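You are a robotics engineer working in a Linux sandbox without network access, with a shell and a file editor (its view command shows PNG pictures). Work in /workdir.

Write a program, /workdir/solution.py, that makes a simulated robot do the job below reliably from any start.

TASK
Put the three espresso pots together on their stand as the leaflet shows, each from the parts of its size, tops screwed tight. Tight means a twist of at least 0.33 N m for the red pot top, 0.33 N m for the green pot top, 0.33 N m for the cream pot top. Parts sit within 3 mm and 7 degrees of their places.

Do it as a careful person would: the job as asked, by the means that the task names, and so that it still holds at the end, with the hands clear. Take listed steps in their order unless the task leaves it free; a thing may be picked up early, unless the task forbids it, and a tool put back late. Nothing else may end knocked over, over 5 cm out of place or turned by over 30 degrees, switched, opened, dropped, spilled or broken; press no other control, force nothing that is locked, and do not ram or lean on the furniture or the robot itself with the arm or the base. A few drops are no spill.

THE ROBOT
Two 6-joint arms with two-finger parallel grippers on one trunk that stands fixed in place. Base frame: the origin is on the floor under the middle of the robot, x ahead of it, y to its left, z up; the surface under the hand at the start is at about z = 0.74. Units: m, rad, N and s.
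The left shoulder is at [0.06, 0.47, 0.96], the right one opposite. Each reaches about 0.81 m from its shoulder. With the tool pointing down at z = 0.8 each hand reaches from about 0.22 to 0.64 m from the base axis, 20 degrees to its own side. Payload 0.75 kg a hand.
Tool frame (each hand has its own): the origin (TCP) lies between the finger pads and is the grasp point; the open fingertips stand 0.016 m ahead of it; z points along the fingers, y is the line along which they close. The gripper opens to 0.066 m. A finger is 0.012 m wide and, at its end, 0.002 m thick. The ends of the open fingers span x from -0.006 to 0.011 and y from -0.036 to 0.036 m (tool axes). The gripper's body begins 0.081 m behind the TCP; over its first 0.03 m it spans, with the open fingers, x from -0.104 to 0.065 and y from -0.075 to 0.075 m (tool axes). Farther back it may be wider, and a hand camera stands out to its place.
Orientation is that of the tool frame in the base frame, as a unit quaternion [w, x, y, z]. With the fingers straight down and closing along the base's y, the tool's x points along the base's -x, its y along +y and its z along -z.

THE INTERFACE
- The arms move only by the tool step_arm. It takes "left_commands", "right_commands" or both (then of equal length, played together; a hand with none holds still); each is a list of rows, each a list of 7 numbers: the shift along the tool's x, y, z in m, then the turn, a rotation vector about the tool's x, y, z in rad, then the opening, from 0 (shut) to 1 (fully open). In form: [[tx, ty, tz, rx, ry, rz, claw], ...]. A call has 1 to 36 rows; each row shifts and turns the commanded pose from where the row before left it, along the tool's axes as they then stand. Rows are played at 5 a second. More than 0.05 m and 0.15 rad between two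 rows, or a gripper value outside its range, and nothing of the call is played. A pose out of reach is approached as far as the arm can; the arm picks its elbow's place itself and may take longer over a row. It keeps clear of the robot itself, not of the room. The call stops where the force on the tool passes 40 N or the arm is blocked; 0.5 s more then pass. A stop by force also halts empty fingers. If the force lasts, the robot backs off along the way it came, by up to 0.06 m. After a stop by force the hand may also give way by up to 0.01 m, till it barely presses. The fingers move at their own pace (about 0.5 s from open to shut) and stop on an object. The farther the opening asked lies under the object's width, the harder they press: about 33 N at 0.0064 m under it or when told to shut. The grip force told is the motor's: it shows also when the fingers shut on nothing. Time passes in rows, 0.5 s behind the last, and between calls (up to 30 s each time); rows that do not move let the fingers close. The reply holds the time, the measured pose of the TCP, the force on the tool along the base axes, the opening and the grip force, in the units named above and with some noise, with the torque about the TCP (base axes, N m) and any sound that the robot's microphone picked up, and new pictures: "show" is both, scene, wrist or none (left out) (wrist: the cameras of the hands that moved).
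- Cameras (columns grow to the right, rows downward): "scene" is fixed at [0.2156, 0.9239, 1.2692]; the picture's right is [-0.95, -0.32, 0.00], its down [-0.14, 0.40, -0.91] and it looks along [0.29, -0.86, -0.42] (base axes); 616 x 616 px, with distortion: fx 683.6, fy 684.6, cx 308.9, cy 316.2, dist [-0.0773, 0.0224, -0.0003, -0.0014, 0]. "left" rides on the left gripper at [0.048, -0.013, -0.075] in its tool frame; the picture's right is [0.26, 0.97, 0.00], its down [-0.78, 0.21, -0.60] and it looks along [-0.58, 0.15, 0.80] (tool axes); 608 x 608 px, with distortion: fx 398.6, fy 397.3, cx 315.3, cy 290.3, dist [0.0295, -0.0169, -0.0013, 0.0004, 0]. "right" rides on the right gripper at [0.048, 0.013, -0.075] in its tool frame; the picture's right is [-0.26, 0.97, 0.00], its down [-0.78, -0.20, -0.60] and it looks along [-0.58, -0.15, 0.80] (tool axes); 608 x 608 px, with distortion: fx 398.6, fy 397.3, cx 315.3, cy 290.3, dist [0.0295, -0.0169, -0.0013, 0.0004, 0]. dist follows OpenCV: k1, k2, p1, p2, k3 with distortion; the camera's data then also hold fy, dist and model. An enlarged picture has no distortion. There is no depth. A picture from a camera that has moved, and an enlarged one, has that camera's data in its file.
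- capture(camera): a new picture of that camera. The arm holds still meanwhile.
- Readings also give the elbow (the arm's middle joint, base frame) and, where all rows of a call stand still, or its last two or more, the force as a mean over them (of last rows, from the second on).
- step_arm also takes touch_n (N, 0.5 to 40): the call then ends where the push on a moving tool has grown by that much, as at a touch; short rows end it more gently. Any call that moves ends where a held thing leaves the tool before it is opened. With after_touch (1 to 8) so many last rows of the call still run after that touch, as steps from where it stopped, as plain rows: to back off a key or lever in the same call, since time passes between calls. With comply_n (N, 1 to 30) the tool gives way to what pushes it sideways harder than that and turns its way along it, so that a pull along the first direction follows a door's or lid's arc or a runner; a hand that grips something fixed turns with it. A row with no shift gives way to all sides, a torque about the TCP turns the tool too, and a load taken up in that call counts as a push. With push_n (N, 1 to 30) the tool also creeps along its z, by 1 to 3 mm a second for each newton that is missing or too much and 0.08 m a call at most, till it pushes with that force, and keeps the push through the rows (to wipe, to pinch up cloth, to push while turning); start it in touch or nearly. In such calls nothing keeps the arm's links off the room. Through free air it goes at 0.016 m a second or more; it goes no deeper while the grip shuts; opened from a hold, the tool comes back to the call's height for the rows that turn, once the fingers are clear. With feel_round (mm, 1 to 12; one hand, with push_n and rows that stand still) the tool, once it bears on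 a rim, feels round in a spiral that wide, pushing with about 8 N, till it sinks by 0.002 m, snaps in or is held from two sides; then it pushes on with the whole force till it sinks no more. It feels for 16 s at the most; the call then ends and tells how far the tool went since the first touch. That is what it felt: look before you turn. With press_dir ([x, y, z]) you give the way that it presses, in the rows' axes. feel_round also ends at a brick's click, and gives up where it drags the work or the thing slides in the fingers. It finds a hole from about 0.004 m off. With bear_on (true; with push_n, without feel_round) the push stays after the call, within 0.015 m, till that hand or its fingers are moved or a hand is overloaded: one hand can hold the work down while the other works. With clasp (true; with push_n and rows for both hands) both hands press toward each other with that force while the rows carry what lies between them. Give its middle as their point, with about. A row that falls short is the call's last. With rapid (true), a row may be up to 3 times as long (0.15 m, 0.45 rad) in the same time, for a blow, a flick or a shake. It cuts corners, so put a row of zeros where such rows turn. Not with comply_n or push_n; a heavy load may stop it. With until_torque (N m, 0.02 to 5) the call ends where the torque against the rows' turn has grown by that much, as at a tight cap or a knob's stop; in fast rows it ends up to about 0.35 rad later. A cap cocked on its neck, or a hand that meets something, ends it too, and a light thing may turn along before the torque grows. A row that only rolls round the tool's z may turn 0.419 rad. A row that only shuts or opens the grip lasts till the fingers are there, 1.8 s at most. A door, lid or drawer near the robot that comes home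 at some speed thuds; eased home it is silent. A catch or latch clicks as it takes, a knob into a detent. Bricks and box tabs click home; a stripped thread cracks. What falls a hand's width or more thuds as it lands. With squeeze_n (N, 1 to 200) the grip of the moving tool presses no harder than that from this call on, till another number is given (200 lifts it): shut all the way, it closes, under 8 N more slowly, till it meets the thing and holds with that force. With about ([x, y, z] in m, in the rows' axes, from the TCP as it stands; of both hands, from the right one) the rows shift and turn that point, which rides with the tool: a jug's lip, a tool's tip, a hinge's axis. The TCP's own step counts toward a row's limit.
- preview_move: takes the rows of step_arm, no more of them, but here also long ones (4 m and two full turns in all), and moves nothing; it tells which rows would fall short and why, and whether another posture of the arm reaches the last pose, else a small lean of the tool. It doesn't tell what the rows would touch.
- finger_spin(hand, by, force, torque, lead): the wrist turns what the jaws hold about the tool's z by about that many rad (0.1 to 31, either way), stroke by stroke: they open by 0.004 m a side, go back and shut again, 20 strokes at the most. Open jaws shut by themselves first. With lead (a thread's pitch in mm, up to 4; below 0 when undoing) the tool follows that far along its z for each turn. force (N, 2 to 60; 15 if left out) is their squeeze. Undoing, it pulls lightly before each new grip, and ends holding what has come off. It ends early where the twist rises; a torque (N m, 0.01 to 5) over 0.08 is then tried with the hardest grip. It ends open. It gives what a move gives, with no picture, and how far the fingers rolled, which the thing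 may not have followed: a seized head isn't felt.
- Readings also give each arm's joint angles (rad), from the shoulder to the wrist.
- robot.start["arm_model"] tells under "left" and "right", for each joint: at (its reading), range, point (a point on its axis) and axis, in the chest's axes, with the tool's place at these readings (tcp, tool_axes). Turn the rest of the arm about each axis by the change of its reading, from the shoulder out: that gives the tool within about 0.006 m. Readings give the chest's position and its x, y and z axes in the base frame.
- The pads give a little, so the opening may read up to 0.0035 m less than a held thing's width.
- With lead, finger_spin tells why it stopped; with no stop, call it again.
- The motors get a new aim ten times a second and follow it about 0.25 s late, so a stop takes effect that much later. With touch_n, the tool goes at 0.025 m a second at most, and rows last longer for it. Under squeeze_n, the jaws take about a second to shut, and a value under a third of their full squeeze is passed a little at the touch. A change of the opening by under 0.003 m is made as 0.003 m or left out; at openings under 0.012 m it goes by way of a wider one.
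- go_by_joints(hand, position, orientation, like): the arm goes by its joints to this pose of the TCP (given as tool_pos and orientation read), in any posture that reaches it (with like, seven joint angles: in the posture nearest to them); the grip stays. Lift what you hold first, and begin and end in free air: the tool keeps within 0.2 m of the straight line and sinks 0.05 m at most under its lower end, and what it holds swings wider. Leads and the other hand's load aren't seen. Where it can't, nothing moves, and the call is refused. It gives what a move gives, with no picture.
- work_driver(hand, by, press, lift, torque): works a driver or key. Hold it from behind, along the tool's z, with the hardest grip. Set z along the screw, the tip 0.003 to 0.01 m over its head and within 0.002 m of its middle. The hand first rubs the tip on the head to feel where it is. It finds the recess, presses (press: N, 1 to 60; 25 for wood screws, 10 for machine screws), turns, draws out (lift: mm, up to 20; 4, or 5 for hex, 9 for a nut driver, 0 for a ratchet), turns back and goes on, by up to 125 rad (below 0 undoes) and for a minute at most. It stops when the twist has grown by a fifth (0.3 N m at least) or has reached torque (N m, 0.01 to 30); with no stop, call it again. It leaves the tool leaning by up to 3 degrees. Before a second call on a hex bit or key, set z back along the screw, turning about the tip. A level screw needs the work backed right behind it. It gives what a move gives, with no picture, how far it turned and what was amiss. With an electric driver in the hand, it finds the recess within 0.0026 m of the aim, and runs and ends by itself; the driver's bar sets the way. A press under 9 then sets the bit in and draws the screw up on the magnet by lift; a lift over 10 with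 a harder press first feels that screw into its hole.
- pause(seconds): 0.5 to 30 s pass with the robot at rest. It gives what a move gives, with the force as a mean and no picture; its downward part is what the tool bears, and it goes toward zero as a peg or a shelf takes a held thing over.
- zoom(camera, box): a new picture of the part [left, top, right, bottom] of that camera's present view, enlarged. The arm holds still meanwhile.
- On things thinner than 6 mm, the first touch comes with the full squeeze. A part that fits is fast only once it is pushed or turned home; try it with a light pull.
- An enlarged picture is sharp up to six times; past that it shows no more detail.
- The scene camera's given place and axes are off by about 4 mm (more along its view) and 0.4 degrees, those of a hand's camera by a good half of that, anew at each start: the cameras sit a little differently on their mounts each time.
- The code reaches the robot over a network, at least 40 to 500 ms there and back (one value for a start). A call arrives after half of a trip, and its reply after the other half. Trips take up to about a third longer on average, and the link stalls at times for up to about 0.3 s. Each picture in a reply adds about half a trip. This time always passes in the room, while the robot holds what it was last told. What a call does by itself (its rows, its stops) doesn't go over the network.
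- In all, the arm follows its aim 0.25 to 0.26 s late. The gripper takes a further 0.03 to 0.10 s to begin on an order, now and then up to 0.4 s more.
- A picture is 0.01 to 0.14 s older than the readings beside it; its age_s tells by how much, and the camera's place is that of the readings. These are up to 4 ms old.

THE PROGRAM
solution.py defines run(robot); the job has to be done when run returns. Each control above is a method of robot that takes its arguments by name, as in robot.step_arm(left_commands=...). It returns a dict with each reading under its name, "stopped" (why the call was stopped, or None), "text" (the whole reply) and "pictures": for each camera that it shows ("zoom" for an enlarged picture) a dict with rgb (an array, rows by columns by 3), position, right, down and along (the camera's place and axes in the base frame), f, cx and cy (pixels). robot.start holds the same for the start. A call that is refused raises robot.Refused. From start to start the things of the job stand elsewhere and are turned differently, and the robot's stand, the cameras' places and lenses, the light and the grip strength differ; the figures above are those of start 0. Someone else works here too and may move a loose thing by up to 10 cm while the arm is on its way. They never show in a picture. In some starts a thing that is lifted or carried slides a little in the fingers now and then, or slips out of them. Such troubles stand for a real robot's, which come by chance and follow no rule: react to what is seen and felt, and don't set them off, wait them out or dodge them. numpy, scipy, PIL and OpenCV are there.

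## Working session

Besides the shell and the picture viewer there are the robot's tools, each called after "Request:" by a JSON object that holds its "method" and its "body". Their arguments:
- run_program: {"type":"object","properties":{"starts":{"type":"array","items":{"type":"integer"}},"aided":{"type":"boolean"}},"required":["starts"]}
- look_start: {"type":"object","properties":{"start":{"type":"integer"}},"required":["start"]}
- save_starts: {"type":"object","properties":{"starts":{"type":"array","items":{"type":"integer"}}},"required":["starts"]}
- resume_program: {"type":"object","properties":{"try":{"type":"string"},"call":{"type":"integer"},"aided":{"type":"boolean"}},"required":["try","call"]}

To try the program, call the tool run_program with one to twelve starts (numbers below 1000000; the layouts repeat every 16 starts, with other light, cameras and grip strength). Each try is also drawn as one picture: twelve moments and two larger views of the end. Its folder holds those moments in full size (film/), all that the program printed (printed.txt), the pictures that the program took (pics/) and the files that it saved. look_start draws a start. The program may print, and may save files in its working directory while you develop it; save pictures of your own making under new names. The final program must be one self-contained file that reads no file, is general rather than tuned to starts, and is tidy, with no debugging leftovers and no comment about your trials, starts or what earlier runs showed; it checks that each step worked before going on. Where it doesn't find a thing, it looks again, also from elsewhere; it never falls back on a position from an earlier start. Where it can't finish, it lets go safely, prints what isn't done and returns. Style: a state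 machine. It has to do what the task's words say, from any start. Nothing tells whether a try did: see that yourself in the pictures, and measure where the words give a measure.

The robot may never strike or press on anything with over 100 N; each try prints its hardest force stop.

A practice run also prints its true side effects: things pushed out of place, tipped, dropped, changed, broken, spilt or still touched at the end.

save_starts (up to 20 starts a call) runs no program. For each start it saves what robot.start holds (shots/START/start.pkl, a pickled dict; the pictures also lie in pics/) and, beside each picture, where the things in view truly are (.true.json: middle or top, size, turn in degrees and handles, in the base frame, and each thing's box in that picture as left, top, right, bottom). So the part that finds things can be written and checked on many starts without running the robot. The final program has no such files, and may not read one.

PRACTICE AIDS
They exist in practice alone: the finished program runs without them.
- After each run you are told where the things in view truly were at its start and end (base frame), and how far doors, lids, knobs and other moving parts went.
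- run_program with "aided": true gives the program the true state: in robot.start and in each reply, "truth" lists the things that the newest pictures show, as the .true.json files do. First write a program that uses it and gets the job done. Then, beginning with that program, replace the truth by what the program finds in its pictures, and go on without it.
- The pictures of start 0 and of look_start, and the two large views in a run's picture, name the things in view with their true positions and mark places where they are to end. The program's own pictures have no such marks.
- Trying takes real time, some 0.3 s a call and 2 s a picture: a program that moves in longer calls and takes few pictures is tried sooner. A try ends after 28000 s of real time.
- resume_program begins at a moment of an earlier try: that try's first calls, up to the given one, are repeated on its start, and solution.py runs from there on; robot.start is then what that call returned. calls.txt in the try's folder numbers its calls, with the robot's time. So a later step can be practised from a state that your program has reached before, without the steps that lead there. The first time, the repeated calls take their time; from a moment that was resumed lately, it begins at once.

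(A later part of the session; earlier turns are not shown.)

```bash
cd /workdir; cat src/42_parts.py
```

```text
# ---------------------------------------------------------------- the parts

SIZES = ("small", "medium", "large")
SPINS = np.arange(20) * np.pi / 10

# Colours, as the ranges of log(red / green) and log(blue / green).
METAL = (-0.04, 0.08), (-0.12, 0.04)
RED = (0.6, 5.0), (-0.8, 0.5)
GREEN = (-1.5, -0.25), (-0.6, -0.15)
CREAM = (0.0, 0.26), (-0.45, -0.06)
BROWN = (0.22, 0.45), (-0.7, -0.38)


class Part(Body):
    """A thing on the table. The class attributes give lengths in mm and tilts in degrees."""

    LIFTS = 0, 4, 8, 12                 # heights over the table at which it may stand
    TOPPLED = ()                        # tilts at which it may lie
    COLOURS, PATCH = (METAL,) * 3, (0.4, 0.7)  # its colours by size, taken at these shares of its first rim
    LEAST, CLEAR = 0.4, 0.65            # the support from which a fit counts as a find, and as beyond doubt
    PITCHES = np.arange(-16, 22) / 20   # leans of the fingers at which it may be taken, in rad
    AWKWARD = 1.0                       # the cost of such a lean
    SQUEEZE, HOLD = 10, 0               # the grip in N, and a firmer one once the fingers are on it
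    SLACK = 3.5                         # how much wider than planned the grip may come out
    PLAY = 0.002, 0.0005, 0.002, 0.01, 0.15, 0.05  # the spread of its pose in the fingers, in m and rad
    TIPS = -7, 0, 7                     # tilts toward one finger that it may have there
    TIPPY = False                       # whether it may fall over when it is set down
    RESTS_ON, SPINS = None, SPINS       # what takes it, and its turns there
    ENTRY = 8                           # the height over its place at which it is still free
    INSERT = False                      # whether it goes where the fingers cannot follow, and is let go over that
    OFF_CENTRE = 4.5                    # how far from its place it may seem to be
    ASKEW = ((2, 5),)                   # lifts and tilts at which it may ride on an edge of its place

    level = 0.0                         # the height of its place over the top of what takes it
    nose = 0.0                          # the height of the part of it that has to find the way in
    bite = 0.0                          # how far behind the fingertips it is gripped
    tight = True

    def __init__(self, size):
        self.size, self.name = size, f"{SIZES[size]} {type(self).__name__.lower()}"
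        super().__init__(self.form(4 * size, 8 * size), None)
        self.held_shape, self.middle = self.shape, np.array([0, 0, self.shape.height * 0.7])
        self.placed, self.suspect, self.lost_at = False, False, None
        self.setbacks, self.failures = 0, []

    def colours(self, pose, view):
        """Pixels of its own colour in a view. On its side, what does not face upward may mirror the table."""
        if lying(pose):
            heights = np.linspace(0.15, 0.8, 16) * self.shape.height
            facing = unit((unit(view.eye - pose[:3, 3]) + [0, 0, 1]) @ pose[:3, :2])
            patch = np.c_[np.outer([*self.shape.walls(heights)][1], facing), heights]
        else:
            radius, height = np.array(self.shape.rims[0][:2]) * MM
            patch = np.vstack([ring_edge(radius * share, height, count=16)[:, :3] for share in self.PATCH])
        pixels = view.project(apply(pose, patch))
        return list(view.sample(pixels)[view.shows(pixels)])

    def likeness(self, colours):
        """How well some pixels agree with its colour, from 0 to 1."""
        if not colours:
            return 0.0
        red, green, blue = np.median(colours, 0) + 1
        hue, (low, high) = np.log([red / green, blue / green]), np.transpose(self.COLOURS[self.size])
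        return np.exp(-0.5 * (length(hue - np.clip(hue, low, high)) / 0.08) ** 2)

    def grain(self, pose, height, view, hiders):
        """The steps in brightness between neighbouring points that the view shows of a level face in its first rim."""
        face = apply(pose, np.vstack([ring_edge(self.shape.rims[0][0] * MM * share, height, count=48)[:, :3]
                                      for share in np.linspace(0.1, 0.85, 14)]))
        pixels = view.project(face)
        clear = (view.shows(pixels) & ~hidden(face, view.eye, hiders)).reshape(14, 48)
        brightness = np.log(view.sample(pixels).mean(1) + 10).reshape(14, 48)
        return np.abs(np.diff(brightness, axis=0))[clear[1:] & clear[:-1]]

    def oriented(self, pose, views):
        """The pose turned to agree with the views; most parts look the same all round."""
        return pose

    def unease(self, poses, distance, angle):
        """How much each tool pose is like those at which something has gone wrong with it."""
        return sum(np.exp(-(length((poses - failure)[:, :3, 3]) / distance) ** 2
                          - ((poses - failure)[:, :3, :3] ** 2).sum((1, 2)) / 2 / angle ** 2)
                   for failure in self.failures) + np.zeros(len(poses))

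    def points(self):
        return np.vstack([ring_edge(radius, height, count=8)[:, :3] for height, _, radius in self.shape.slices])

    def levelled(self, pose):
        """The pose made upright about its first rim, if it nearly is."""
        rim = shift(z=self.shape.rims[0][1] * MM)
        return shift(*(pose @ rim)[:3, 3]) @ turn(Z, yaw_of(pose)) @ inverse(rim) if tilt_of(pose) < 4 * DEG else pose

    def sits(self, place, lenient):
        """Whether it is in its place, as nearly as the cameras can tell."""
        miss, spin = (self.pose - place)[:3, 3] / MM, wrapped(yaw_of(self.pose) - yaw_of(place), np.pi / 5)
        tilt, twisted = tilt_of(self.pose) / DEG, len(self.SPINS) < len(SPINS) and abs(spin) > 6 * DEG
        down = miss[Z] < 3.2 and tilt < 4.5 if lenient else miss[Z] < 2 and tilt < 2.7
        flat = miss[Z] < 3.6 and tilt < 1.2 and not self.INSERT
        return length(miss[:2]) < self.OFF_CENTRE + 0.5 * lenient and (down or flat) and not twisted

    def nearly_sits(self, place):
        """Whether a nudge from the side may bring it home."""
        miss = (self.pose - place)[:3, 3] / MM
        return self.INSERT and length(miss[:2]) < 13 and miss[Z] < 8 and tilt_of(self.pose) < 7 * DEG

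    def over(self):
        """The height over a grasp at which the fingertips are clear of it."""
        return self.shape.radius + 10 * MM if lying(self.pose) else self.depth + self.bite + 7 * MM

    def hover(self):
        """The height over its place at which it is clear of what takes it."""
        return max(self.ENTRY * MM, -self.level) + 6 * MM

    def lowest(self, pose):
        """The height of its lowest point at a pose."""
        return pose[2, 3] + (self.shape.slices[:, 0] * pose[2, 2] - self.shape.slices[:, 2] * np.sin(tilt_of(pose))).min()

    def distance(self, points):
        """How far points are from the cylinder round it."""
        local = apply(inverse(self.pose), points)
        return np.maximum(np.hypot(local[..., X], local[..., Y]) - self.shape.radius,
                          np.abs(local[..., Z] - self.shape.height / 2) - self.shape.height / 2)

    def restings(self):
        """Its poses when it has toppled onto the origin."""
        poses = [turn(Y, tilt * DEG) @ turn(Z, np.pi / 10) for tilt in self.TOPPLED]
        return [shift(*-apply(pose, self.middle)[:2], -self.lowest(pose)) @ pose for pose in poses]

    def slants(self):
        """Its poses at all the slants that it may have after a fall, with its middle at the origin."""
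        tilts = (0, 14, 28, 45) + (66, 86, 106, 130, 155, 180) * bool(self.TOPPLED)
        return [turn(Z, heading) @ turn(Y, tilt) @ turn(Z, -heading) @ shift(*-self.middle) for tilt in np.array(tilts) * DEG
                for heading in np.linspace(0, 2 * np.pi, int(18 * np.sin(tilt)) + 1, endpoint=False)]

    def rim(self, pose):
        return apply(pose, [0, 0, self.shape.rims[0][1] * MM])

    def overlies(self, pose, other):
        """Whether it would lie on top of the other part at this pose, and not so evenly as to be mistaken for it."""
        offset = self.rim(pose) - other.rim(other.pose)
        return offset[Z] > -3 * MM and length(offset) > 5 * MM

    def clashes(self, pose, other):
        """Whether it would be in the other part's place at this pose."""
        apart = length((apply(pose, self.middle) - apply(other.pose, other.middle))[:2])
        return apart < 0.7 * (self.shape.radius + other.shape.radius) and {type(self), type(other)} != {Cup, Basket}

    def grasps(self, pitch):
        """Sets of like tool poses in the part's frame. The pads touch it at a depth under its top, a bite behind their tips."""
        pad = Fingers.TIP + [2 * MM * np.sin(2 * pitch), 0, -self.bite]
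        return [turn(Z, SPINS) @ shift(z=self.shape.height - self.depth) @ tool_down(0, pitch) @ shift(*-pad)]


class Boiler(Part):
    TOPPLED, SQUEEZE, ENTRY, SLACK, CLEAR = (101,), 20, 9, 5.5, 0.55

    def form(self, wider, taller):
        neck, base, top = 22.65 + wider, 32 + wider, 50 + taller
        self.width, self.depth, self.bite = 2 * neck * MM, 2.5 * MM, 5.5 * MM
        return Lathe([(0, 0, base), (2.5, 0, base), (top - 14.1, neck - 4.4, neck + 1.5), (top - 14, neck - 4.4, neck + 2.4),
                      (top - 10.6, neck - 4.4, neck + 2.4), (top - 10.5, neck - 4.4, neck), (top, neck - 4.4, neck)],
                     [(neck - 4.4, top, 1, 0), (neck, top, 0, 0), (neck + 2.4, top - 10.6, 0, 0), (base, 2.5, 0, 0)],
                     faceted=(-1, top - 14.05), ribs=[(base + 0.05, 2.5, neck + 1.55, top - 14.1)])


class Basket(Part):
    LIFTS, TOPPLED, LEAST, SQUEEZE = (0, 8, 11), (64, 76), 0.4, 10
    ENTRY, INSERT, RESTS_ON, PITCHES, AWKWARD = 19, True, Boiler, np.r_[np.arange(-18, 19) / 10, 0.85, 0.95], 0.7
    ASKEW, HOLD, TIPPY, TIPS = ((2, 5), (10, 19)), 20, True, range(-21, 22, 7)

    def form(self, wider, taller):
        flange, cup, top = 21.9 + wider, 17.3 + wider, 46 + taller
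        floor, neck = top - 20.5, top - 32
        self.width, self.depth, self.bite = 2 * flange * MM, 4 * MM, 7 * MM
        self.level, self.nose = (4.5 - top) * MM, floor * MM
        return Lathe([(0, 0, 4.5), (neck, 0, 4.5), (floor, 0, cup), (floor + 0.1, cup - 1.2, cup), (top - 4.3, cup - 1.2, cup),
                      (top - 4.2, cup - 1.2, flange), (top - 3.2, cup - 1.2, flange), (top - 3.1, cup - 1.2, cup),
                      (top, cup - 1.2, cup)],
                     [(cup - 1.4, top, 1, 0), (flange - 0.15, top - 3.2, 0, 0), (cup - 0.15, floor, 0, 0), (4.5, 0, 0, 0)],
                     [(4.5, 0, 4.5, neck, 0), (4.5, neck, cup, floor, 0), (cup, floor, cup, top - 5, 0)])

    def genuine(self, pose, view, hiders):
        """An empty boiler has much the same rims, but no sieve within them."""
        grain = self.grain(pose, self.nose + 1.5 * MM, view, [*hiders, Body(self.shape, pose)])
        return len(grain) < 40 or np.percentile(grain, 70) > 0.095


class Gasket(Part):
    LIFTS, LEAST, PATCH, SLACK, OFF_CENTRE, TIPS = (0, 8, 15), 0.45, (0.91,), 1.5, 3, range(-30, 31, 10)
    ENTRY, INSERT, RESTS_ON, level, PLAY = 5, True, Basket, -3 * MM, (0.003, 0.001, 0.003, 0.1, 0.1, 0.1)

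    def __init__(self, size):
        """In the fingers it may be brighter or darker than what is behind it."""
        super().__init__(size)
        outer, inner = (rim[0] for rim in self.shape.rims)
        self.held_shape = Lathe([(0.7, inner, outer), (3.2, inner, outer)],
                                [(radius, z, 0, 0) for z in (3.2, 0.75) for radius in (outer, inner)])

    def form(self, wider, taller):
        outer = 22.5 + wider
        self.width, self.depth = 4.5 * MM, 2.7 * MM
        return Lathe([(0, outer - 4.5, outer), (3.5, outer - 4.5, outer)], [(outer, 3.3, -1, 0), (outer - 4.5, 3.3, 1, 0)])

    def grasps(self, pitch):
        """It is taken by its wall, so that it stays round."""
        wall = self.shape.radius - self.width / 2
        tool = shift(6.5 * MM * np.sin(pitch), 0, (1.5 + 1.9 * abs(np.sin(pitch))) * MM) @ tool_down(0, pitch)
        return [turn(Z, SPINS) @ tool @ shift(y=side * wall) @ shift(*-Fingers.TIP) for side in (1, -1)]


class Disc(Part):
    LIFTS, LEAST, SQUEEZE, OFF_CENTRE = (0, 8, 15), 0.55, 8, 3
    ENTRY, INSERT, RESTS_ON, level = 3.7, True, Basket, -2.4 * MM

    def form(self, wider, taller):
        outer = 22.5 + wider
        self.width, self.depth, self.bite = 2 * outer * MM, 0.5 * MM, 2.7 * MM
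        return Lathe([(0, 0, outer - 7.5), (2.9, 0, outer - 7.5), (3, 0, outer), (4, 0, outer)], [(outer - 0.45, 4, 0, 0)])

    def genuine(self, pose, view, hiders):
        """A bare gasket has much the same outline, but no plain face within it."""
        grain = self.grain(pose, self.shape.height, view, hiders)
        return len(grain) > 0 and np.percentile(grain, 85) < 0.07


class Top(Part):
    """Its frame is turned so that the handle is at the middle of the last side."""

    TOPPLED, COLOURS, SQUEEZE, ENTRY, SLACK = (86,), (RED, GREEN, CREAM), 200, 13, 6
    RESTS_ON, PITCHES, AWKWARD, HANDLE = Boiler, np.arange(-8, 9) / 10, 2.0, -np.pi / 10
    PLAY = 0.002, 0.002, 0.002, 0.05, 0.05, 0.05

    def form(self, wider, taller):
        rim, waist, collar, top = 31.05 + wider, 24.5 + wider, 26.6 + wider, 63 + taller
        self.width, self.depth, self.slope = 2.6 * MM, 14 * MM, np.arctan2(rim - waist, top - 18)
        self.level, self.span, self.tight = -3.5 * MM, (2 * rim - 26) * MM, False
        self.turned, self.twists, self.push, self.drift = 0.0, [], 14, 0.0
        return Lathe([(0, 0, collar), (16, 0, collar), (17.9, 0, waist), (18, waist - 2.55, waist), (top, rim - 2.55, rim)],
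                     [(rim, top, 0, 0), (rim - 2.55, top, 1, 0), (collar, 0.5, 0, 0), (waist + 0.05, 18.4, 0, 0)],
                     faceted=(17.5, top + 1), ribs=[(waist + 0.1, 18.5, rim + 0.05, top)])

    def grasps(self, pitch):
        """It is too wide for the gripper, and is taken by a side that has neither handle nor spout."""
        wall = (self.shape.radius - self.width / 2) * np.cos(np.pi / 10) - self.depth * np.tan(self.slope)
        sides = turn(Z, self.HANDLE + np.array([1, 2, 3, 4, 6, 7, 8, 9]) * np.pi / 5)
        return [sides @ shift(wall, 0, self.shape.height - self.depth) @ turn(Y, self.slope) @ turn(Z, way * np.pi / 2)
                @ shift(x=8 * MM * np.sin(pitch)) @ tool_down(0, pitch) @ shift(*-Fingers.TIP) for way in (1, -1)]

    def oriented(self, pose, views):
        """The pose turned by whole sides, so that the handle is where the views show a dark grey stripe."""
        poses, score = pose @ turn(Z, SPINS[::2]), np.r_[0.1, np.zeros(9)]
        stripes = [(self.shape.radius + out * MM, side * MM, self.shape.height - 7 * MM)
                   for side in (-10, 0, 10) for out in (8, 12, 16, 20)]
        for view in views:
            pixels = view.project(apply(poses @ turn(Z, self.HANDLE), stripes))
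            left, middle, right = np.log(view.sample(pixels) + 8).reshape(10, 3, 4, 3).swapaxes(0, 1)
            darker = np.clip(np.minimum(left.max(-1), right.max(-1)) - middle.max(-1), -0.1, 0.6)
            score += ((darker * (np.ptp(middle, axis=-1) < 0.35) - 0.1) * view.shows(pixels)[:, 4:8]).mean(1)
        return poses[score.argmax()]

    def distance(self, points):
        handle = apply(self.pose @ turn(Z, self.HANDLE), [self.shape.radius + 12 * MM, 0, self.shape.height - 15 * MM])
        return np.minimum(super().distance(points), length(points - handle) - 20 * MM)

    def rises(self):
        """By how much the twist of each stroke lay over that of the first, free-running ones."""
        return np.array(self.twists) - (np.median(self.twists[:5]) if self.twists else 0)

    def hub(self, lean):
        """The point of the tool that stays in the middle of the rim while the spread fingers turn the top.

        Fingers that lean far stay back a little, to keep their tips off the far wall.
        """
        back = max(0, lean - 0.5) * (18 - 4 * self.size)
        return np.array([2 + 12 * lean - back * np.cos(lean), 0, back * np.sin(lean)]) * MM

    def spread(self, way, shares):
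        """The tool poses at these shares (from 1 to -1) of a stroke."""
        rim = shift(*apply(self.pose, [0, 0, self.shape.height]))
        return rim @ tool_down(way.heading + way.half * np.asarray(shares), way.lean) @ shift(*-self.hub(way.lean))


class Lid(Part):
    LIFTS, LEAST, PATCH, COLOURS, SQUEEZE = (0, 4, 8), 0.45, (0.55, 0.8), (RED, GREEN, CREAM), 20
    RESTS_ON, level, SPINS, ENTRY = Top, -6 * MM, SPINS[::2], 9

    def form(self, wider, taller):
        rim = 31 + wider
        self.width, self.depth, self.bite = 15 * MM, 4 * MM, 7 * MM
        return Lathe([(0, 0, rim - 4.5), (5.9, 0, rim - 4.5), (6, 0, rim), (8.1, 0, rim), (16.6, 0, 6.5), (16.7, 0, 4.4),
                      (31.5, 0, 7.5), (33, 0, 6)],
                     [(rim, 8.1, 0, 0), (7.55, 31.5, 0, 0), (4.6, 16.8, 0, 0)], [(4.65, 17.5, 7.55, 31.5, 1)], faceted=(5.95, 15))


class Cup(Part):
    """A holder on the tray: no part of a pot, but in the way."""

    LIFTS, LEAST, COLOURS = (8,), 0.5, (BROWN,) * 3

    def form(self, wider, taller):
        outer, top = 19.2 + wider, 27 + taller
        return Lathe([(0, outer - 4, outer), (top, outer - 4, outer)],
                     [(outer - 4, top, 1, 0), (outer, top, 0, 0), (outer, 0.3, 0, 0)], [(outer, 0, outer, top, 0)])


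STEPS = Boiler, Basket, Gasket, Disc, Top, Lid
```

```bash
cd /workdir; cat src/45_search.py
```

```text
# ---------------------------------------------------------------- searching the table

class Plan:
    """A view redrawn as seen from straight above, where every level circle is a circle again.

    Its clutter tells how much there is round each point of edges that run in all directions.
    """

    SIZE, STEP = 512, 1.25 * MM
    WAVES = 2 * np.pi * (np.fft.fftfreq(SIZE, STEP)[None] + 1j * np.fft.fftfreq(SIZE, STEP)[:, None])
    WAVE_NUMBERS = np.linspace(0, np.abs(WAVES).max(), 2000)
    WAVE_INDEX = np.searchsorted(WAVE_NUMBERS, np.abs(WAVES[:, :SIZE // 2 + 1]) * 0.9999)

    def __init__(self, view, middle=None):
        self.eye = view.eye
        if middle is None:
            middle = view.eye + view.pose[:3, 2] * 0.85 * (TABLE - view.eye[2]) / view.pose[2, 2]
        self.corner = np.array(middle[:2]) - self.STEP * self.SIZE / 2
        x, y = np.meshgrid(*(self.corner[:, None] + self.STEP * np.arange(self.SIZE)))
        pixels = view.project(np.stack([x, y, 0 * x + TABLE], -1))
        picture = view.sample(pixels)
        self.shown = cv2.erode(view.shows(pixels).astype(np.uint8), np.ones((5, 5)))
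        slope = cv2.Sobel(picture, -1, 1, 0) + 1j * cv2.Sobel(picture, -1, 0, 1)
        field = (slope ** 2).mean(2) * self.shown
        contrast = np.sqrt(np.abs(field)) + 1e-6
        faint = 4 * np.median(contrast[self.shown > 0]) + 8 if self.shown.any() else 1
        edges = (field / contrast ** 2 * np.tanh(contrast / faint)).astype(np.complex64)
        blur = np.exp(-0.5 * (0.8 * MM * np.abs(self.WAVES)) ** 2 - 2j * np.angle(self.WAVES))
        self.spectrum = fft.rfft2(-fft.ifft2(fft.fft2(edges) * blur).real.astype(np.float32))
        total, real, imaginary = (cv2.GaussianBlur(layer.copy(), (0, 0), 11 * MM / self.STEP)
                                  for layer in (np.abs(edges), edges.real, edges.imag))
        self.clutter = total - np.hypot(real, imaginary)

    def onto(self, area, picture, height):
        """A picture in this plan's pixels, carried over to the area's grid for things at a height."""
        gain = (self.eye[2] - TABLE) / (self.eye[2] - height)
        start = (self.eye[:2] + (area.corner - self.eye[:2]) * gain - self.corner) / self.STEP
        matrix = np.c_[np.eye(2) * gain * area.STEP / self.STEP, start]
        return cv2.warpAffine(picture, matrix, area.size, flags=cv2.INTER_LINEAR | cv2.WARP_INVERSE_MAP)

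    def circles(self, area, radius, height):
        """How well a level circle is seen round each point of the area, from 0 to 1."""
        radius = radius * (self.eye[2] - TABLE) / (self.eye[2] - height)
        ring = special.jv(2, self.WAVE_NUMBERS * radius).astype(np.float32)[self.WAVE_INDEX]
        return self.onto(area, fft.irfft2(self.spectrum * ring), height)


class Area:
    """A grid on a part of the table."""

    STEP = 1.5 * MM

    def __init__(self, low, high):
        self.corner = np.array(low[:2], float)
        self.size = tuple(((high[:2] - self.corner) / self.STEP).astype(int).tolist())

    def clear(self, score, parts):
        """Wipes out the score where these parts are."""
        for part in parts:
            place = (apply(part.pose, part.middle)[:2] - self.corner) / self.STEP
            cv2.circle(score, place.astype(int).tolist(), int((part.shape.radius + 8 * MM) / self.STEP), 0, -1)
        return score

    def peaks(self, score, count, apart=15 * MM):
        """The places of the highest peaks, each with its index into the score."""
        width = 2 * int(apart / self.STEP) + 1
        rows, columns = np.nonzero((score == cv2.dilate(score, np.ones((width, width)))) & (score > 0.02))
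        order = np.argsort(-score[rows, columns])[:count]
        return [(self.corner + self.STEP * np.array([c, r]), (r, c)) for r, c in zip(rows[order], columns[order])]


def find_stand(view, middle):
    """The fit of the stand, searched by its three rings round a point of the table; None if it isn't seen."""
    plan, area = Plan(view, middle), Area(middle - 0.3, middle + 0.3)
    rings = [sum(plan.circles(area, ring.radius - inset, TABLE + Stand.DECK + Ring.TOP - MM) for inset in (0, Ring.WALL))
             for ring in Stand.RINGS]
    rings = [cv2.GaussianBlur(np.maximum(ring, 0) ** 0.5, (0, 0), 1.0) for ring in rings]
    yaws = np.arange(0, 360, 2) * DEG
    best, best_yaw = np.zeros((2,) + rings[0].shape, np.float32)
    for yaw in yaws:
        seats = Stand.SEATS[:, :2] @ turn(Z, yaw)[:2, :2].T / area.STEP
        score = sum(cv2.warpAffine(ring, np.c_[np.eye(2), -seat], area.size) for ring, seat in zip(rings, seats))
        best_yaw[score > best] = yaw
        best = np.maximum(best, score)
    fits = [Fit(Stand(), shift(*place, TABLE) @ turn(Z, best_yaw[index]), [0.01, 0.01, 0.003, 0.005, 0.005, 0.05], [view],
                np.array([6, 5, 4, 3, 3]) * MM) for place, index in area.peaks(best, 4, 5 * MM)]
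    return max((fit for fit in fits if fit.support > 0.3), key=lambda fit: fit.support, default=None)


def best_views(part, pose, views, count):
    """The views that show most of the part, from the nearest."""
    points = apply(pose, part.shape.rings[:60:5, :3])
    shown = [view.shows(view.project(points)).mean() for view in views]
    worth = [share ** 2 * view.scale(pose[:3, 3]) * unit(view.eye - pose[:3, 3])[2] for share, view in zip(shown, views)]
    return [views[k] for k in np.argsort(worth)[::-1][:count] if shown[k] > 0.25]


def spun(part, pose, view, reach, hiders=()):
    """The pose slid, and turned about the part's axis, to where the view shows the part best."""
    spins = np.arange(-2, 2) * np.pi / 20 if part.shape.faceted[1] else [0]
    return max((slid(part.shape, pose @ turn(Z, spin), [view], reach, hiders) for spin in spins), key=lambda s: s[1])[0]


def loose_fit(part, poses, view, reach, hiders):
    """The best fit of a part within reach of any of these poses."""
    return surest(Fit(part.shape, spun(part, pose, view, reach, hiders), [0.005, 0.005, 0.004, 0.08, 0.08, 0.3], [view],
                      FINE, hiders) for pose in poses)


def toppled_finds(part, middle, view, reach, hiders=(), turns=36):
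    """Poses and merits, the best first, of a part that lies on the table where the view shows a point."""
    finds, ray = [], middle - view.eye
    for resting in part.restings():
        place = view.eye + ray * (TABLE + apply(resting, part.middle)[Z] - view.eye[Z]) / ray[Z]
        poses = shift(*place[:2], TABLE + MM) @ turn(Z, np.arange(turns) * 2 * np.pi / turns) @ resting
        finds += [slid(part.shape, pose, [view], reach, hiders) for pose in poses]
    finds = [(pose, merit * (1 + part.likeness(part.colours(pose, view)))) for pose, merit in finds]
    return sorted(finds, key=lambda find: -find[1])


def toppled_fit(part, middle, view, hiders):
    """The best fit of a part that lies on its side round a point."""
    poses = [pose for reach in (8, 14, 24) for pose, _ in toppled_finds(part, middle, view, reach * MM, hiders)[:12]]
    fit = loose_fit(part, poses, view, 4 * MM, hiders)
    for _ in range(2):
        pivot = shift(*apply(fit.pose, part.middle))
        closer = 0.03 * (view.eye - pivot[:3, 3])
        moves = [turn(axis, angle) for axis in (X, Y, Z) for angle in (-0.09, 0.09)] + [shift(*closer), shift(*-closer)]
        fit = surest([fit, loose_fit(part, pivot @ np.array(moves) @ inverse(pivot) @ fit.pose, view, 4 * MM, hiders)])
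    return fit


def tumbled_fit(part, place, levels, view, reach, hiders):
    """The best fit of a part that rests at any slant on one of these levels, round a place."""
    poses = [shift(*place, level - part.lowest(slant)) @ slant for level in levels for slant in part.slants()]
    finds = sorted((slid(part.shape, pose, [view], reach) for pose in poses), key=lambda find: -find[1])
    return loose_fit(part, [pose for pose, _ in finds[:8]], view, 4 * MM, hiders)


def judged(part, pose, views, hiders=(), reach=7 * MM):
    """The part's pose near this one, and by how much the views bear it out more than a find needs."""
    views = best_views(part, pose, views, 3)
    fits = [Fit(part.shape, spun(part, pose, view, reach, hiders), [0.006, 0.006, 0.004, 0.08, 0.08, 0.3], [view],
                np.array([4, 3, 2, 1.5]) * MM, hiders) for view in views]
    if not fits:
        return pose, -1.0
    likeness = part.likeness([colour for fit, view in zip(fits, views) for colour in part.colours(fit.pose, view)])
    hits = np.array([fit.support * (fit.count + 10) for fit in fits])
    support = hits.sum() / (sum(fit.count for fit in fits) + 10 * len(fits))
    return fits[hits.argmax()].pose, support * likeness - part.LEAST - 0.07 * lying(pose)


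def leant(part, pose, angle=12 * DEG):
    """The pose tipped each way about the part's rim, as when it stands on the edge of a board."""
    pivots = pose @ shift(z=part.shape.rims[0][1] * MM) @ turn(Z, np.arange(6) * np.pi / 3)
    return pivots @ turn(Y, angle) @ inverse(pivots) @ pose


def near(parts, pose, distance=0.12):
    return [part for part in parts if length(part.pose[:2, 3] - pose[:2, 3]) < distance]


class Search:
    """A search for parts in some views of an area."""

    def __init__(self, views, area):
        self.views, self.area, self.plans = views, area, [Plan(view) for view in views]

    def pooled(self, scores, height):
        shown = sum(plan.onto(self.area, plan.shown, height) for plan in self.plans)
        return np.sqrt(sum(np.maximum(score, 0) ** 2 for score in scores) / (1 + shown))

    def judge(self, part, poses, known):
        return sorted((judged(part, pose, self.views, near(known, pose)) for pose in poses), key=lambda find: -find[1])

    def standing(self, part, known):
        """Finds at the places where the part's rims seem to show."""
        rims = [(radius * MM * (0.97 if part.shape.is_faceted(z * MM) else 1), z * MM) for radius, z, *_ in part.shape.rims[:2]]
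        levels = TABLE + np.array(part.LIFTS) * MM
        scores = np.array([self.pooled((sum(plan.circles(self.area, radius, level + z) for radius, z in rims)
                                        for plan in self.plans), level + rims[0][1]) for level in levels])
        finds = self.judge(part, [shift(*place, levels[scores[:, row, column].argmax()]) for place, (row, column)
                                  in self.area.peaks(self.area.clear(scores.max(0), known), 16)], known)
        doubtful = [pose for pose, merit in finds[:2] if part.shape.faceted[1] and -0.15 < merit and finds[0][1] < 0.25]
        return finds + [find for pose in doubtful for find in self.judge(part, leant(part, pose), known)]

    def toppled(self, part, known):
        """Finds of the part, not upright, at the places where something is unaccounted for."""
        level, leads = TABLE + 20 * MM, []
        score = self.area.clear(self.pooled((plan.onto(self.area, plan.clutter, level) for plan in self.plans), level), known)
        for place, _ in self.area.peaks(score, 16, 20 * MM) if part.TOPPLED else ():
            views = best_views(part, shift(*place, TABLE), self.views, 2)
            firsts = [toppled_finds(part, np.r_[place, level], view, 20 * MM, turns=24)[0] for view in views]
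            leads += [(merit, apply(pose, part.middle), view) for (pose, merit), view in zip(firsts, views)]
        leads = sorted(leads, key=lambda lead: -lead[0])[:10]
        return self.judge(part, [toppled_fit(part, middle, view, near(known, shift(*middle))).pose for _, middle, view in leads], known)

    def tumbled(self, part, known):
        """Finds of the part at any slant, also on and against other things, round where it was lost."""
        finds = []
        for offset in sorted(itertools.product((-0.055, 0, 0.055), repeat=2), key=length) if part.lost_at is not None else ():
            place = part.lost_at[:2] + offset
            hosts = near(known, shift(*place), 75 * MM)
            tops = {round(host.rim(host.pose)[Z] / 0.02) * 0.02 - 5 * MM for host in hosts}
            levels = [BOARD] + sorted(top for top in tops if top > BOARD + 15 * MM)[-2:]
            for view in best_views(part, shift(*place, levels[-1]), self.views, 2):
                pose, merit = judged(part, tumbled_fit(part, place, levels, view, 30 * MM, hosts).pose, self.views, hosts)
                if all(part.overlies(pose, other) for other in known if part.clashes(pose, other)):
                    finds.append((pose, merit))
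            if any(merit > 0.15 for _, merit in finds):
                break
        return finds

    def find(self, wanted, known):
        """Gives a pose to each wanted part that is seen, the surest first."""
        wanted, known = list(wanted), list(known)
        for method in (self.standing, self.toppled, self.tumbled):
            finds = [(merit, part, pose) for part in wanted for pose, merit in method(part, known)]
            for merit, part, pose in sorted(finds, key=lambda find: -find[0]):
                free = method == self.tumbled or not any(part.clashes(pose, other) for other in known)
                if merit > 0 and part in wanted and free:
                    part.pose = part.oriented(part.levelled(pose), best_views(part, pose, self.views, 3))
                    wanted.remove(part)
                    known.append(part)


def find_leaflet(views, stand):
    """The leaflet's pose behind the stand; None if it isn't seen."""
    poses = shift(0.71, stand[1, 3], TABLE) @ turn(Z, np.arange(-20, 21, 4) * DEG)
    start = max((slid(Leaflet(), pose, views, 0.13) for pose in poses), key=lambda s: s[1])[0]
    fit = Fit(Leaflet(), start, [0.02, 0.02, 0.002, 0.005, 0.005, 0.1], views, np.array([10, 7, 5, 3, 2]) * MM)
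    return fit.pose if fit.support > 0.42 else None


def redness(view, points):
    """How red the view is at those of the points that it shows."""
    pixels = view.project(points)
    colours = view.sample(pixels)[view.shows(pixels)] + 1
    return np.log(colours[:, 0] / colours[:, 1])


def bare_spots(views):
    """Places on the bare table, which is greener than the boards on it; the easiest to reach first."""
    places = np.array(sorted(itertools.product(np.arange(0.31, 0.66, 0.02), np.arange(-0.5, 0.51, 0.02), [TABLE]),
                             key=lambda place: abs(place[Y]) + 0.5 * abs(place[X] - 0.4)))
    limits = {hand: 0.08 + np.percentile(np.hstack([redness(view, places) for view in views if view.hand is hand]), 15)
              for hand in {view.hand for view in views}}
    patch = np.vstack([ring_edge(radius * MM, 0, count=radius)[:, :3] for radius in (6, 14, 22, 30, 38, 46)])
    found = []
    for place in places:
        steepest = sorted(views, key=lambda view: length(view.eye[:2] - place[:2]))[:6]
        greens = [redness(view, place + patch) < limits[view.hand] for view in steepest]
        shares = [green.mean() for green in greens if len(green) > 0.9 * len(patch)]
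        found += [shift(*place)] if shares and min(shares) > 0.97 else []
    return found


# ---------------------------------------------------------------- close looks

def examined(part, view, hiders=()):
    """The best fit of a loose part round where it is thought to be."""
    fits = [loose_fit(part, [shift(z=rise * MM) @ part.pose for rise in (0, -5, 5, 10)], view, 14 * MM, hiders)]
    if lying(part.pose) and part.TOPPLED:
        fits.append(toppled_fit(part, apply(part.pose, part.middle), view, hiders))
    elif fits[0].support < 0.7:
        fits.append(loose_fit(part, leant(part, part.levelled(fits[0].pose)), view, 14 * MM, hiders))
    return surest(fits)


def held_fit(part, view, tool):
    """The best fit of a part in the fingers, where it may have slid, swung or tipped."""
    shape, axes = part.held_shape, tool[:3, :3]
    fit = surest(Fit(shape, part.pose, part.PLAY, [view], reaches, axes=axes) for reaches in (FINE[2:], np.r_[3 * MM, FINE]))
    upward, count = part.pose[:3, Z] @ axes, fit.count
    pads = tool @ shift(*Fingers.TIP) @ shift(z=-part.bite) @ turn(Y, np.arctan2(upward[X], upward[Z]))

    def worth(fit):
        return fit.support * min(1, fit.count / (0.9 * count + 1))

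    def best(poses):
        return max((Fit(shape, pose, [0.002, 0.001, 0.002, 0.1, 0.1, 0.1], [view], FINE[1:], axes=axes) for pose in poses), key=worth)

    if fit.support < part.CLEAR:
        moves = [shift(x * MM) @ turn(Y, swing * DEG) @ turn(X, tip * DEG)
                 for x, swing, tip in itertools.product((-3, 0, 3), range(-30, 31, 10), part.TIPS)]
        finds = sorted((slid(shape, pose, [view], 8 * MM, axes=axes) for pose in pads @ np.array(moves) @ inverse(pads) @ part.pose),
                       key=lambda find: -find[1])
        others = [fit, best(pose for pose, _ in finds[:12])]
        moves = [nudged(np.eye(4), way * step) for step in np.diag([0.002, 0.001, 0.002, 0.05, 0.05, 0.1]) for way in (-2, -1, 1, 2)]
        for other in others[:]:
            for _ in range(3):
                better = best(pads @ np.array(moves) @ inverse(pads) @ other.pose)
                if worth(better) < worth(other) + 0.02:
                    break
                others.append(other := better)
        other = max(others, key=worth)
        fit = other if worth(other) > max(fit.support + 0.03, part.CLEAR - 0.2) else fit
    if not part.shape.faceted[1]:
        fit.pose = fit.pose @ turn(Z, -yaw_of(inverse(part.pose) @ fit.pose))
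    return fit


def seat_fit(seat, view, hiders, reach=4 * MM):
    """The fit of something that stands firm and level, and is known to a few millimetres. It may have been turned."""
    fits = []
    for spin in np.arange(-3, 3) * np.pi / 30 if seat.shape.faceted[1] else [0]:
        pose = seat.pose @ turn(Z, spin)
        fits += [Fit(seat.shape, pose, [0.005, 0.005, 0.0005, 0.002, 0.002, 0.05], [view], FINE[1:], hiders, start)
                 for start in (pose, slid(seat.shape, pose, [view], reach, hiders)[0])]
    return surest(fits)


def flat_fit(part, view, hiders):
    """The fit of a part that is known to a few millimetres, in a view too flat to tell its distance."""
    ray = unit(apply(part.pose, part.middle) - view.eye)
    across = unit(np.cross(ray, [0, 0, 1]))
    axes = np.c_[across, np.cross(ray, across), ray]
    return surest(Fit(part.shape, part.pose, [0.003, 0.003, 0.001, 0.02, 0.02, 0.02], [view], FINE, hiders, start, axes)
                  for start in (part.pose, slid(part.shape, part.pose, [view], 5 * MM, hiders, axes)[0]))


def placed_fit(part, view, hiders):
    """The fit of a part that was put in its place: level, unless it clearly rides on an edge or lies astray."""
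    level = seat_fit(Body(part.shape, spun(part, part.pose, view, 3 * MM, hiders)), view, hiders)
    starts = [level.pose] + [spun(part, pose, view, (4 + lift / 2) * MM, hiders) for lift, tilt in part.ASKEW
                             for pose in leant(part, shift(z=lift * MM) @ part.pose, tilt * DEG)]
    free = surest(Fit(part.shape, start, [0.004, 0.004, 0.002, 0.06, 0.06, 0.2], [view], FINE[1:], hiders) for start in starts)
    fit = level if level.support > 0.88 * free.support else free
    astray = examined(part, view, hiders) if fit.support < part.CLEAR else fit
    return astray if astray.support > fit.support + 0.08 else fit
```

```bash
cd /workdir; cat src/50_hand.py src/60_plan.py
```

```text
# ---------------------------------------------------------------- an arm with its camera

class Hand(Arm):
    """An arm that looks with its camera."""

    def __init__(self, robot, side):
        super().__init__(robot, side)
        self.lens = robot.start["pictures"][side]
        self.sightings, self.parked = [], False
        self.load, self.load_pose = None, None

    def look(self, at=None, radius=None):
        """A new view; enlarged to this radius round a point, if one is given."""
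        camera = self.pose() @ self.mount
        if at is None:
            picture = self.robot.capture(camera=self.side)["pictures"][self.side]
        else:
            whole = View(self.lens, camera)
            half = int(np.clip(radius * whole.scale(at), 60, whole.size.min() // 2))
            column, row = np.clip(whole.project(at), half, whole.size - half).astype(int).tolist()
            box = [column - half, row - half, column + half, row + half]
            picture = self.robot.zoom(camera=self.side, box=box)["pictures"]["zoom"]
        return self.view_of(picture)

    def view_of(self, picture):
        view = View(picture, self.pose() @ self.mount)
        view.hand, view.joints = self, self.q.copy()
        view.cover([apply(self.pose(), hull) for hull in Fingers(self.opening).hulls()])
        return view

    def points(self):
        """Points of the fingers and of what they hold, in the tool frame."""
        held = [apply(self.load_pose, self.load.points())] if self.load else []
        return np.vstack([Fingers(self.claw * FULL_OPENING if self.claw else self.opening).points()] + held)

    def find_mount(self, picture):
        """Corrects the camera's place on the gripper by where it sees the fingers. True if it saw them well."""
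        fingers, view = Fingers(self.opening), View(picture, self.mount)
        start = slid(fingers, np.eye(4), [view], 12 * MM)[0]
        fit = Fit(fingers, np.eye(4), [4 * MM] * 3 + [0.003] * 3, [view],
                  np.array([5, 4, 3, 2, 1, 0.6]) * MM, start=start)
        if fit.support > 0.6:
            self.mount = inverse(fit.pose) @ self.mount
        return fit.support > 0.6

    def facing(self, target, distance, orientation):
        """The tool pose in this orientation that has the target between the fingertips in the picture."""
        eye = self.mount[:3, 3]
        pose = orientation.copy()
        pose[:3, 3] = target - orientation[:3, :3] @ (eye + distance * unit(Fingers.TIP + [6 * MM, 0, 0] - eye))
        return pose

    def heading_to(self, point):
        return np.arctan2(point[1] - self.shoulder[1], point[0] - self.shoulder[0])


class Calibration:
    """The errors of both arms, and the stand's place, from sightings of the stand."""

    OFFSETS = [12, 12, 12, 40, 40, 40]
    FLEX = [10] * 6
    BASE = [10, 5, 2, 3, 3, 1]
    MOUNT = [0.5, 0.3, 0.4, 1.5, 2, 1]
    SPREAD = np.array([OFFSETS, FLEX, BASE, MOUNT]) * 1e-3
    USUAL_FLEX = np.array([0, -5, -8, -6, 4, 0]) * 1e-3

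    def __init__(self, hands, stand):
        self.hands, self.stand, self.first = hands, stand, stand
        self.mounts = [hand.mount for hand in hands]
        self.values = np.zeros(3 + 24 * len(hands))

    def add(self, view, fit):
        """Notes where the stand was relative to the camera, and how sure that is."""
        axes = np.kron(np.eye(2), view.pose[:3, :3])
        doubt = np.linalg.inv(fit.information + np.eye(6)) + np.diag([0.4 * MM] * 3 + [0.0015] * 3) ** 2
        weight = np.linalg.cholesky(np.linalg.inv(axes.T @ doubt @ axes)).T
        view.hand.sightings.append((view.joints, inverse(view.pose) @ fit.pose, weight))

    def adopt(self, values):
        self.values = values
        self.stand = nudged(self.first, np.array([values[0], values[1], 0, 0, 0, values[2] * 4]) * 0.03)
        for hand, mount, own in zip(self.hands, self.mounts, values[3:].reshape(-1, 4, 6) * self.SPREAD):
            hand.offsets, hand.flex = own[0], own[1] + self.USUAL_FLEX
            hand.base = nudged(shift(*hand.shoulder), own[2]) @ shift(*-hand.shoulder)
            hand.mount = nudged(np.eye(4), own[3]) @ mount

    def misses(self, values):
        self.adopt(values)
        found = [values]
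        for hand in self.hands:
            if hand.sightings:
                joints, seen, weights = map(np.array, zip(*hand.sightings))
                expected = inverse(hand.pose(joints) @ hand.mount) @ self.stand
                twist = Rotation.from_matrix(seen[:, :3, :3] @ np.swapaxes(expected[:, :3, :3], 1, 2)).as_rotvec()
                found.append((weights @ np.c_[seen[:, :3, 3] - expected[:, :3, 3], twist][..., None]).ravel())
        return np.concatenate(found)

    def solve(self):
        values = self.values
        for width in (100, 5, 3, 3):
            misses = self.misses(values)
            slope = np.stack([self.misses(values + step) - misses for step in np.eye(len(values)) * 1e-5], 1) / 1e-5
            weights = np.where(np.arange(len(misses)) < len(values), 1, 1 / (1 + (misses / width) ** 2))
            values = values - np.linalg.solve(slope.T @ (slope * weights[:, None]), slope.T @ (weights * misses))
        self.adopt(values)


# ---------------------------------------------------------------- planning

Transfer = namedtuple("Transfer", "cost hand grasp place final")
Strokes = namedtuple("Strokes", "cost hand heading lean half")


def box_points(*spans):
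    """Points on the faces of a box given in mm."""
    axes = [np.linspace(low, high, int((high - low) / 28) + 2) for low, high in spans]
    return np.array([point for point in itertools.product(*axes) if any(map(tuple.__contains__, spans, point))]) * MM


class Room:
    """Where everything is, and how well a hand can work there."""

    WALL, RACK, TALLEST, DETOUR = 0.88, 0.53, TABLE + 85 * MM, 1.8
    BODY = np.vstack([box_points((-24, 30), (-76, 76), (-104, -72)), box_points((45, 65), (-26, 26), (-92, -67)),
                      box_points((-110, -45), (-30, 30), (-142, -92)), box_points((-38, 36), (-38, 38), (-220, -125))])

    def __init__(self):
        self.stand, self.seats, self.leaflet, self.bare, self.left_end = None, [], None, [], 0.58
        self.parts = {(kind, size): kind(size) for kind in STEPS + (Cup,) for size in range(3)}

    def known(self, *without):
        return [part for part in self.parts.values() if part.pose is not None and part not in without]

    def pot(self, size):
        """The parts of a pot that are in their places, from the bottom up."""
        return [self.parts[kind, size] for kind in STEPS if self.parts[kind, size].placed]

    def suspect(self, size):
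        """The uppermost part of a pot, if it may have been disturbed."""
        return next((part for part in self.pot(size)[-1:] if part.suspect), None)

    def on_pot(self, part):
        """Whether a loose part lies on top of its pot."""
        return (part.pose is not None and part.lowest(part.pose) > TABLE + 30 * MM
                and length((part.rim(part.pose) - self.seats[part.size].pose[:3, 3])[:2]) < 45 * MM)

    def set_stand(self, pose):
        self.stand = pose
        self.seats = [Body(ring, pose @ shift(*seat)) for ring, seat in zip(Stand.RINGS, Stand.SEATS)]

    def seat_of(self, part):
        return self.parts[part.RESTS_ON, part.size] if part.RESTS_ON else self.seats[part.size]

    def place_of(self, part):
        """Where a part belongs: upright, on the axis of what takes it."""
        seat = self.seat_of(part)
        return shift(*apply(seat.pose, [0, 0, seat.shape.height])) @ shift(z=part.level) @ turn(Z, yaw_of(seat.pose))

    def clearance(self, points, without=()):
        """The least distance from each set of points to the wall, the rack beside the table, the leaflet and the parts."""
        least = np.minimum(self.WALL - points[..., X], np.maximum(self.left_end - points[..., Y], self.RACK - points[..., X])).min(-1)
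        if self.leaflet is not None:
            x, y, z = np.moveaxis(apply(inverse(self.leaflet @ Leaflet.FACE), points), -1, 0)
            least = np.minimum(least, np.max([-x, np.abs(y) - Leaflet.HALF_WIDTH, z - Leaflet.HEIGHT], 0).min(-1))
        for part in self.known(*without):
            close = (length(points - part.pose[:3, 3]) < 0.14).any(-1)
            if close.any():
                least[close] = np.minimum(least[close], part.distance(points[close]).min(-1))
        return least

    def hand_clearance(self, poses, opening, touched=(), floor=BOARD):
        """The clearance of a hand at each pose. The fingers may be near the touched parts and the floor."""
        fingers, body = apply(poses, Fingers(opening).points()), apply(poses, self.BODY)
        least = np.min([self.clearance(fingers, touched) + 3 * MM, self.clearance(body), body[..., Z].min(-1) - BOARD], 0)
        return np.where(fingers[..., Z].min(-1) < floor, -1, least)

    def effort(self, hand, poses, opening, touched=(), floor=BOARD):
        """How awkward each pose is for a hand: stretched, near a joint's end, or near things. Infinite if impossible."""
        q = hand.joints(np.stack([poses, shift(z=30 * MM) @ poses]))
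        margin, cost = hand.margin(q).min(0), np.full(len(poses), np.inf)
        able = margin > -0.01
        if able.any():
            gap = self.hand_clearance(poses[able], opening, touched, floor)
            cost[able] = (3 * np.maximum(1.3 - q[0, able, 2], 0) ** 2 + np.interp(margin[able], (-0.01, 0.04, 0.25), (5, 0.42, 0))
                          + 0.03 * length(q[0, able, 3::2]) + 0.02 * length((q[0, able] - hand.q)[:, 3::2])
                          + np.interp(gap / MM, (-2, 4, 16), (8, 0.75, 0), left=np.inf))
        return cost

    def taking(self, hand, part, pose, grasps):
        """The effort of each grasp (in the part's frame) of a part at a pose."""
        touched = [part] + [other for other in self.pot(part.size) if length(other.pose[:2, 3] - pose[:2, 3]) < 20 * MM]
        poses, floor = pose @ grasps, min(part.lowest(pose) - 2 * MM, BOARD + 8 * MM)
        return self.effort(hand, poses, part.width + 14 * MM, touched, floor) + 0.2 * part.unease(poses, 0.15, 0.3)

    def snags(self, part, poses):
        """The cost of the fingertips running into a part's pot, as they close at each tool pose."""
        ends = apply(poses, np.vstack([Fingers(part.width + gap * MM).ends() for gap in (0, 4, 9, 14)]))
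        depths = [other.shape.depths(apply(inverse(other.pose), ends)).max(-1) for other in self.pot(part.size)]
        return np.interp(np.max(depths, 0) / MM, (-1.5, 3.5), (0, 3)) if depths and self.on_pot(part) else 0

    def putting(self, hand, part, place, grasp, spins):
        """The least effort of bringing a part, held by a grasp, to a place, and the place turned accordingly."""
        places = place @ turn(Z, spins)
        cost = self.taking(hand, part, place, turn(Z, spins) @ grasp)
        return cost.min(), places[cost.argmin()]

    def transfer(self, hand, part, pose, place, final, spins):
        """The easiest way for a hand to take a part from a pose to a place."""
        best, weight = Transfer(np.inf, hand, None, None, final), 1.5 if final else 1
        for pitch in sorted(part.PITCHES, key=abs):
            awkward = part.AWKWARD * pitch ** 2 + 0.2 * max(-pitch, 0)
            for grasps in part.grasps(pitch) if awkward < best.cost else ():
                cost = awkward + self.taking(hand, part, pose, grasps) + self.snags(part, pose @ grasps)
                if cost.min() < best.cost:
                    further, turned = self.putting(hand, part, place, grasps[cost.argmin()], spins)
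                    if cost.min() + weight * further < best.cost:
                        best = Transfer(cost.min() + weight * further, hand, grasps[cost.argmin()], turned, final)
        return best

    def spots(self, part):
        """Free places, on the stand's deck or the bare table, at which a part can be set down on its way."""
        rings = np.array([ring.radius for ring in Stand.RINGS])
        found = [self.stand @ shift(*spot) for spot in Stand.SPOTS
                 if not lying(part.pose) and (length(Stand.SEATS - spot) - rings).min() > part.shape.radius + 2 * MM]
        found = [pose for pose in found if not near(self.known(part), pose, 60 * MM)]
        for pose in self.bare:
            if len(found) < 8 and all(length(pose[:2, 3] - other[:2, 3]) > 0.07 for other in found):
                found += [] if near(self.known(part), pose, 0.11) else [pose]
        return found

    def route(self, hands, part):
        """The next transfer of a part: to its place; or to a spot, for a new grip or a look at what lies under it."""
        place = self.place_of(part)
        best = min((self.transfer(hand, part, part.pose, place, True, part.SPINS) for hand in hands), key=lambda way: way.cost)
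        best, spots = best._replace(cost=best.cost + 20 * bool(self.suspect(part.size))), self.spots(part)
        stops = [(spot, part.SPINS) for spot in spots]
        if lying(part.pose):
            stops += [(spot @ turn(Z, spin) @ resting, [0])
                      for spot in spots[:4] for spin in SPINS[::2] for resting in part.restings()[:1]]
        detour = self.DETOUR + 0.5 * part.TIPPY
        for stop, spins in stops if best.cost > detour + 0.5 else ():
            way = min((self.transfer(hand, part, part.pose, stop, False, spins) for hand in hands), key=lambda way: way.cost)
            for hand in hands if way.cost + detour < best.cost else ():
                cost = way.cost + detour + self.transfer(hand, part, way.place, place, True, part.SPINS).cost
                best = way._replace(cost=cost) if cost < best.cost else best
        return best

    def strokes(self, hands, top):
        """The easiest way to turn a top with the fingers spread inside its rim."""
        ways = []
        for hand, lean, aside in itertools.product(hands, np.arange(0, 0.9, 0.05), (0, -0.2, 0.2)):
            way = Strokes(0, hand, hand.heading_to(top.pose[:3, 3]) + aside, lean, np.clip(0.2 / (lean + 0.01), 0.42, 0.9))
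            cost = self.effort(hand, top.spread(way, np.linspace(-1, 1, 5)), top.span, self.pot(top.size))
            ways.append(way._replace(cost=cost.max() + 0.6 * lean ** 2 + abs(aside)))
        return min(ways, key=lambda way: way.cost)

    def pinch(self, hand, boiler, way, back):
        """The effort and tool pose of the easiest pinch of a boiler's neck, along a way and so far back from its middle."""
        found = []
        for pitch in np.arange(-4, 10) / 10:
            poses = shift(z=5.5 * MM) @ boiler.pose @ boiler.grasps(pitch)[0]
            poses[:, :3, 3] -= back * np.cross(poses[:, :3, Y], [0, 0, 1])
            cost = self.effort(hand, poses, FULL_OPENING, self.pot(boiler.size))
            cost += (pitch - 0.25 * (back > 0)) ** 2 + 6 * (1 - np.abs(poses[:, :2, Y] @ way))
            found.append((cost.min(), poses[cost.argmin()]))
        return min(found, key=lambda one: one[0])

    def sighting(self, hand, target, distance, heading, lean, twist=np.eye(4)):
        """A free tool pose that faces a target, leant no more than it needs to be; None if there is none."""
        for farther, more in itertools.product((1, 1.3), np.arange(0, 1.15, 0.05)):
            pose = hand.facing(target, distance * farther, tool_down(heading, lean + more) @ twist)
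            pose[Y, 3], pose[Z, 3] = min(pose[Y, 3], self.left_end - 0.13), max(pose[Z, 3], TABLE + 0.13)
            if hand.margin(hand.joints(pose)) > 0.1 and self.hand_clearance(pose[None], FULL_OPENING)[0] > 20 * MM:
                return pose
        return None

    def vantage(self, hand, pose, part, thing, hiders=()):
        """A tool pose a little above this one, from which the camera sees much of a thing, for the work on a part."""
        offsets = np.array(list(itertools.product((-50, -25, 0, 25, 50), (-50, -25, 0, 25, 50), (20, 45, 70)))) * MM
        poses = np.array([shift(*offset) for offset in offsets]) @ pose
        points = np.vstack([hand.points(), self.BODY])
        gaps = np.minimum(*(self.clearance(apply(ends, points), [hand.load]) for ends in (poses, (poses + pose) / 2)))
        able = (hand.margin(hand.joints(poses)) > 0.02) & (gaps > min(gaps.max(), 8 * MM) - MM)
        view, best, most = hand.view_of(hand.lens), shift(z=20 * MM) @ pose, 0
        favours = (1 - 3 * length(offsets)) * 0.6 ** part.unease(poses, 30 * MM, 0.3)
        for tool, favour in zip(poses[able], favours[able]):
            view.pose = tool @ hand.mount
            load = [Body(hand.load.shape, tool @ hand.load_pose)] if hand.load else []
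            slant = length(unit(view.eye - apply(thing.pose, [0, 0, thing.shape.height]))[:2])
            pixels = Outline(thing.shape, thing.pose, view, load + list(hiders)).pixels
            worth = np.clip(np.minimum(pixels, view.size - pixels).min(1) / 60, 0, 1).sum() * favour * min(1, 0.5 + slant)
            best, most = (tool, worth) if worth > most else (best, most)
        return best

    def path(self, hand, pose):
        """The lowest joint path to a pose that keeps clear of what is known, and above what may be unknown."""
        goal, shares = hand.joints(pose), np.linspace(0, 1, 41)[:, None]
        if np.isnan(goal).any():
            raise Trouble(f"a pose is out of the {hand.side} arm's reach")
        line = hand.q + (goal - hand.q) * np.clip(1.4 * shares - 0.2, 0, 1)
        hump = np.clip(4 * np.minimum(shares, 1 - shares), 0, 1)
        points, best, least = np.vstack([hand.points(), self.BODY]), None, np.inf
        for lift, fold in sorted(itertools.product((0, 0.05, 0.1, 0.15, 0.2, 0.3, 0.4, 0.55, 0.7), (0, 0.25, 0.5)), key=sum):
            path = np.clip(line + hump * [0, -lift - fold / 2, fold, 0, -fold / 2, 0], *JOINT_RANGE)
            poses = hand.pose(path)
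            swept, tools = apply(poses, points), poses[:, :3, 3]
            gaps = np.stack([self.clearance(swept, [hand.load]), swept[..., Z].min(-1) - self.TALLEST])
            wanted = np.minimum(*(gaps[:, [end]] - 2 * MM + 0.3 * length(tools - tools[end]) for end in (0, -1)))
            lack = (np.minimum(wanted, (15 if hand.load else 35) * MM) - gaps).max()
            best, least = (path, lack) if lack < least else (best, least)
            if least <= 0:
                break
        return np.vstack([hand.q, best])
```

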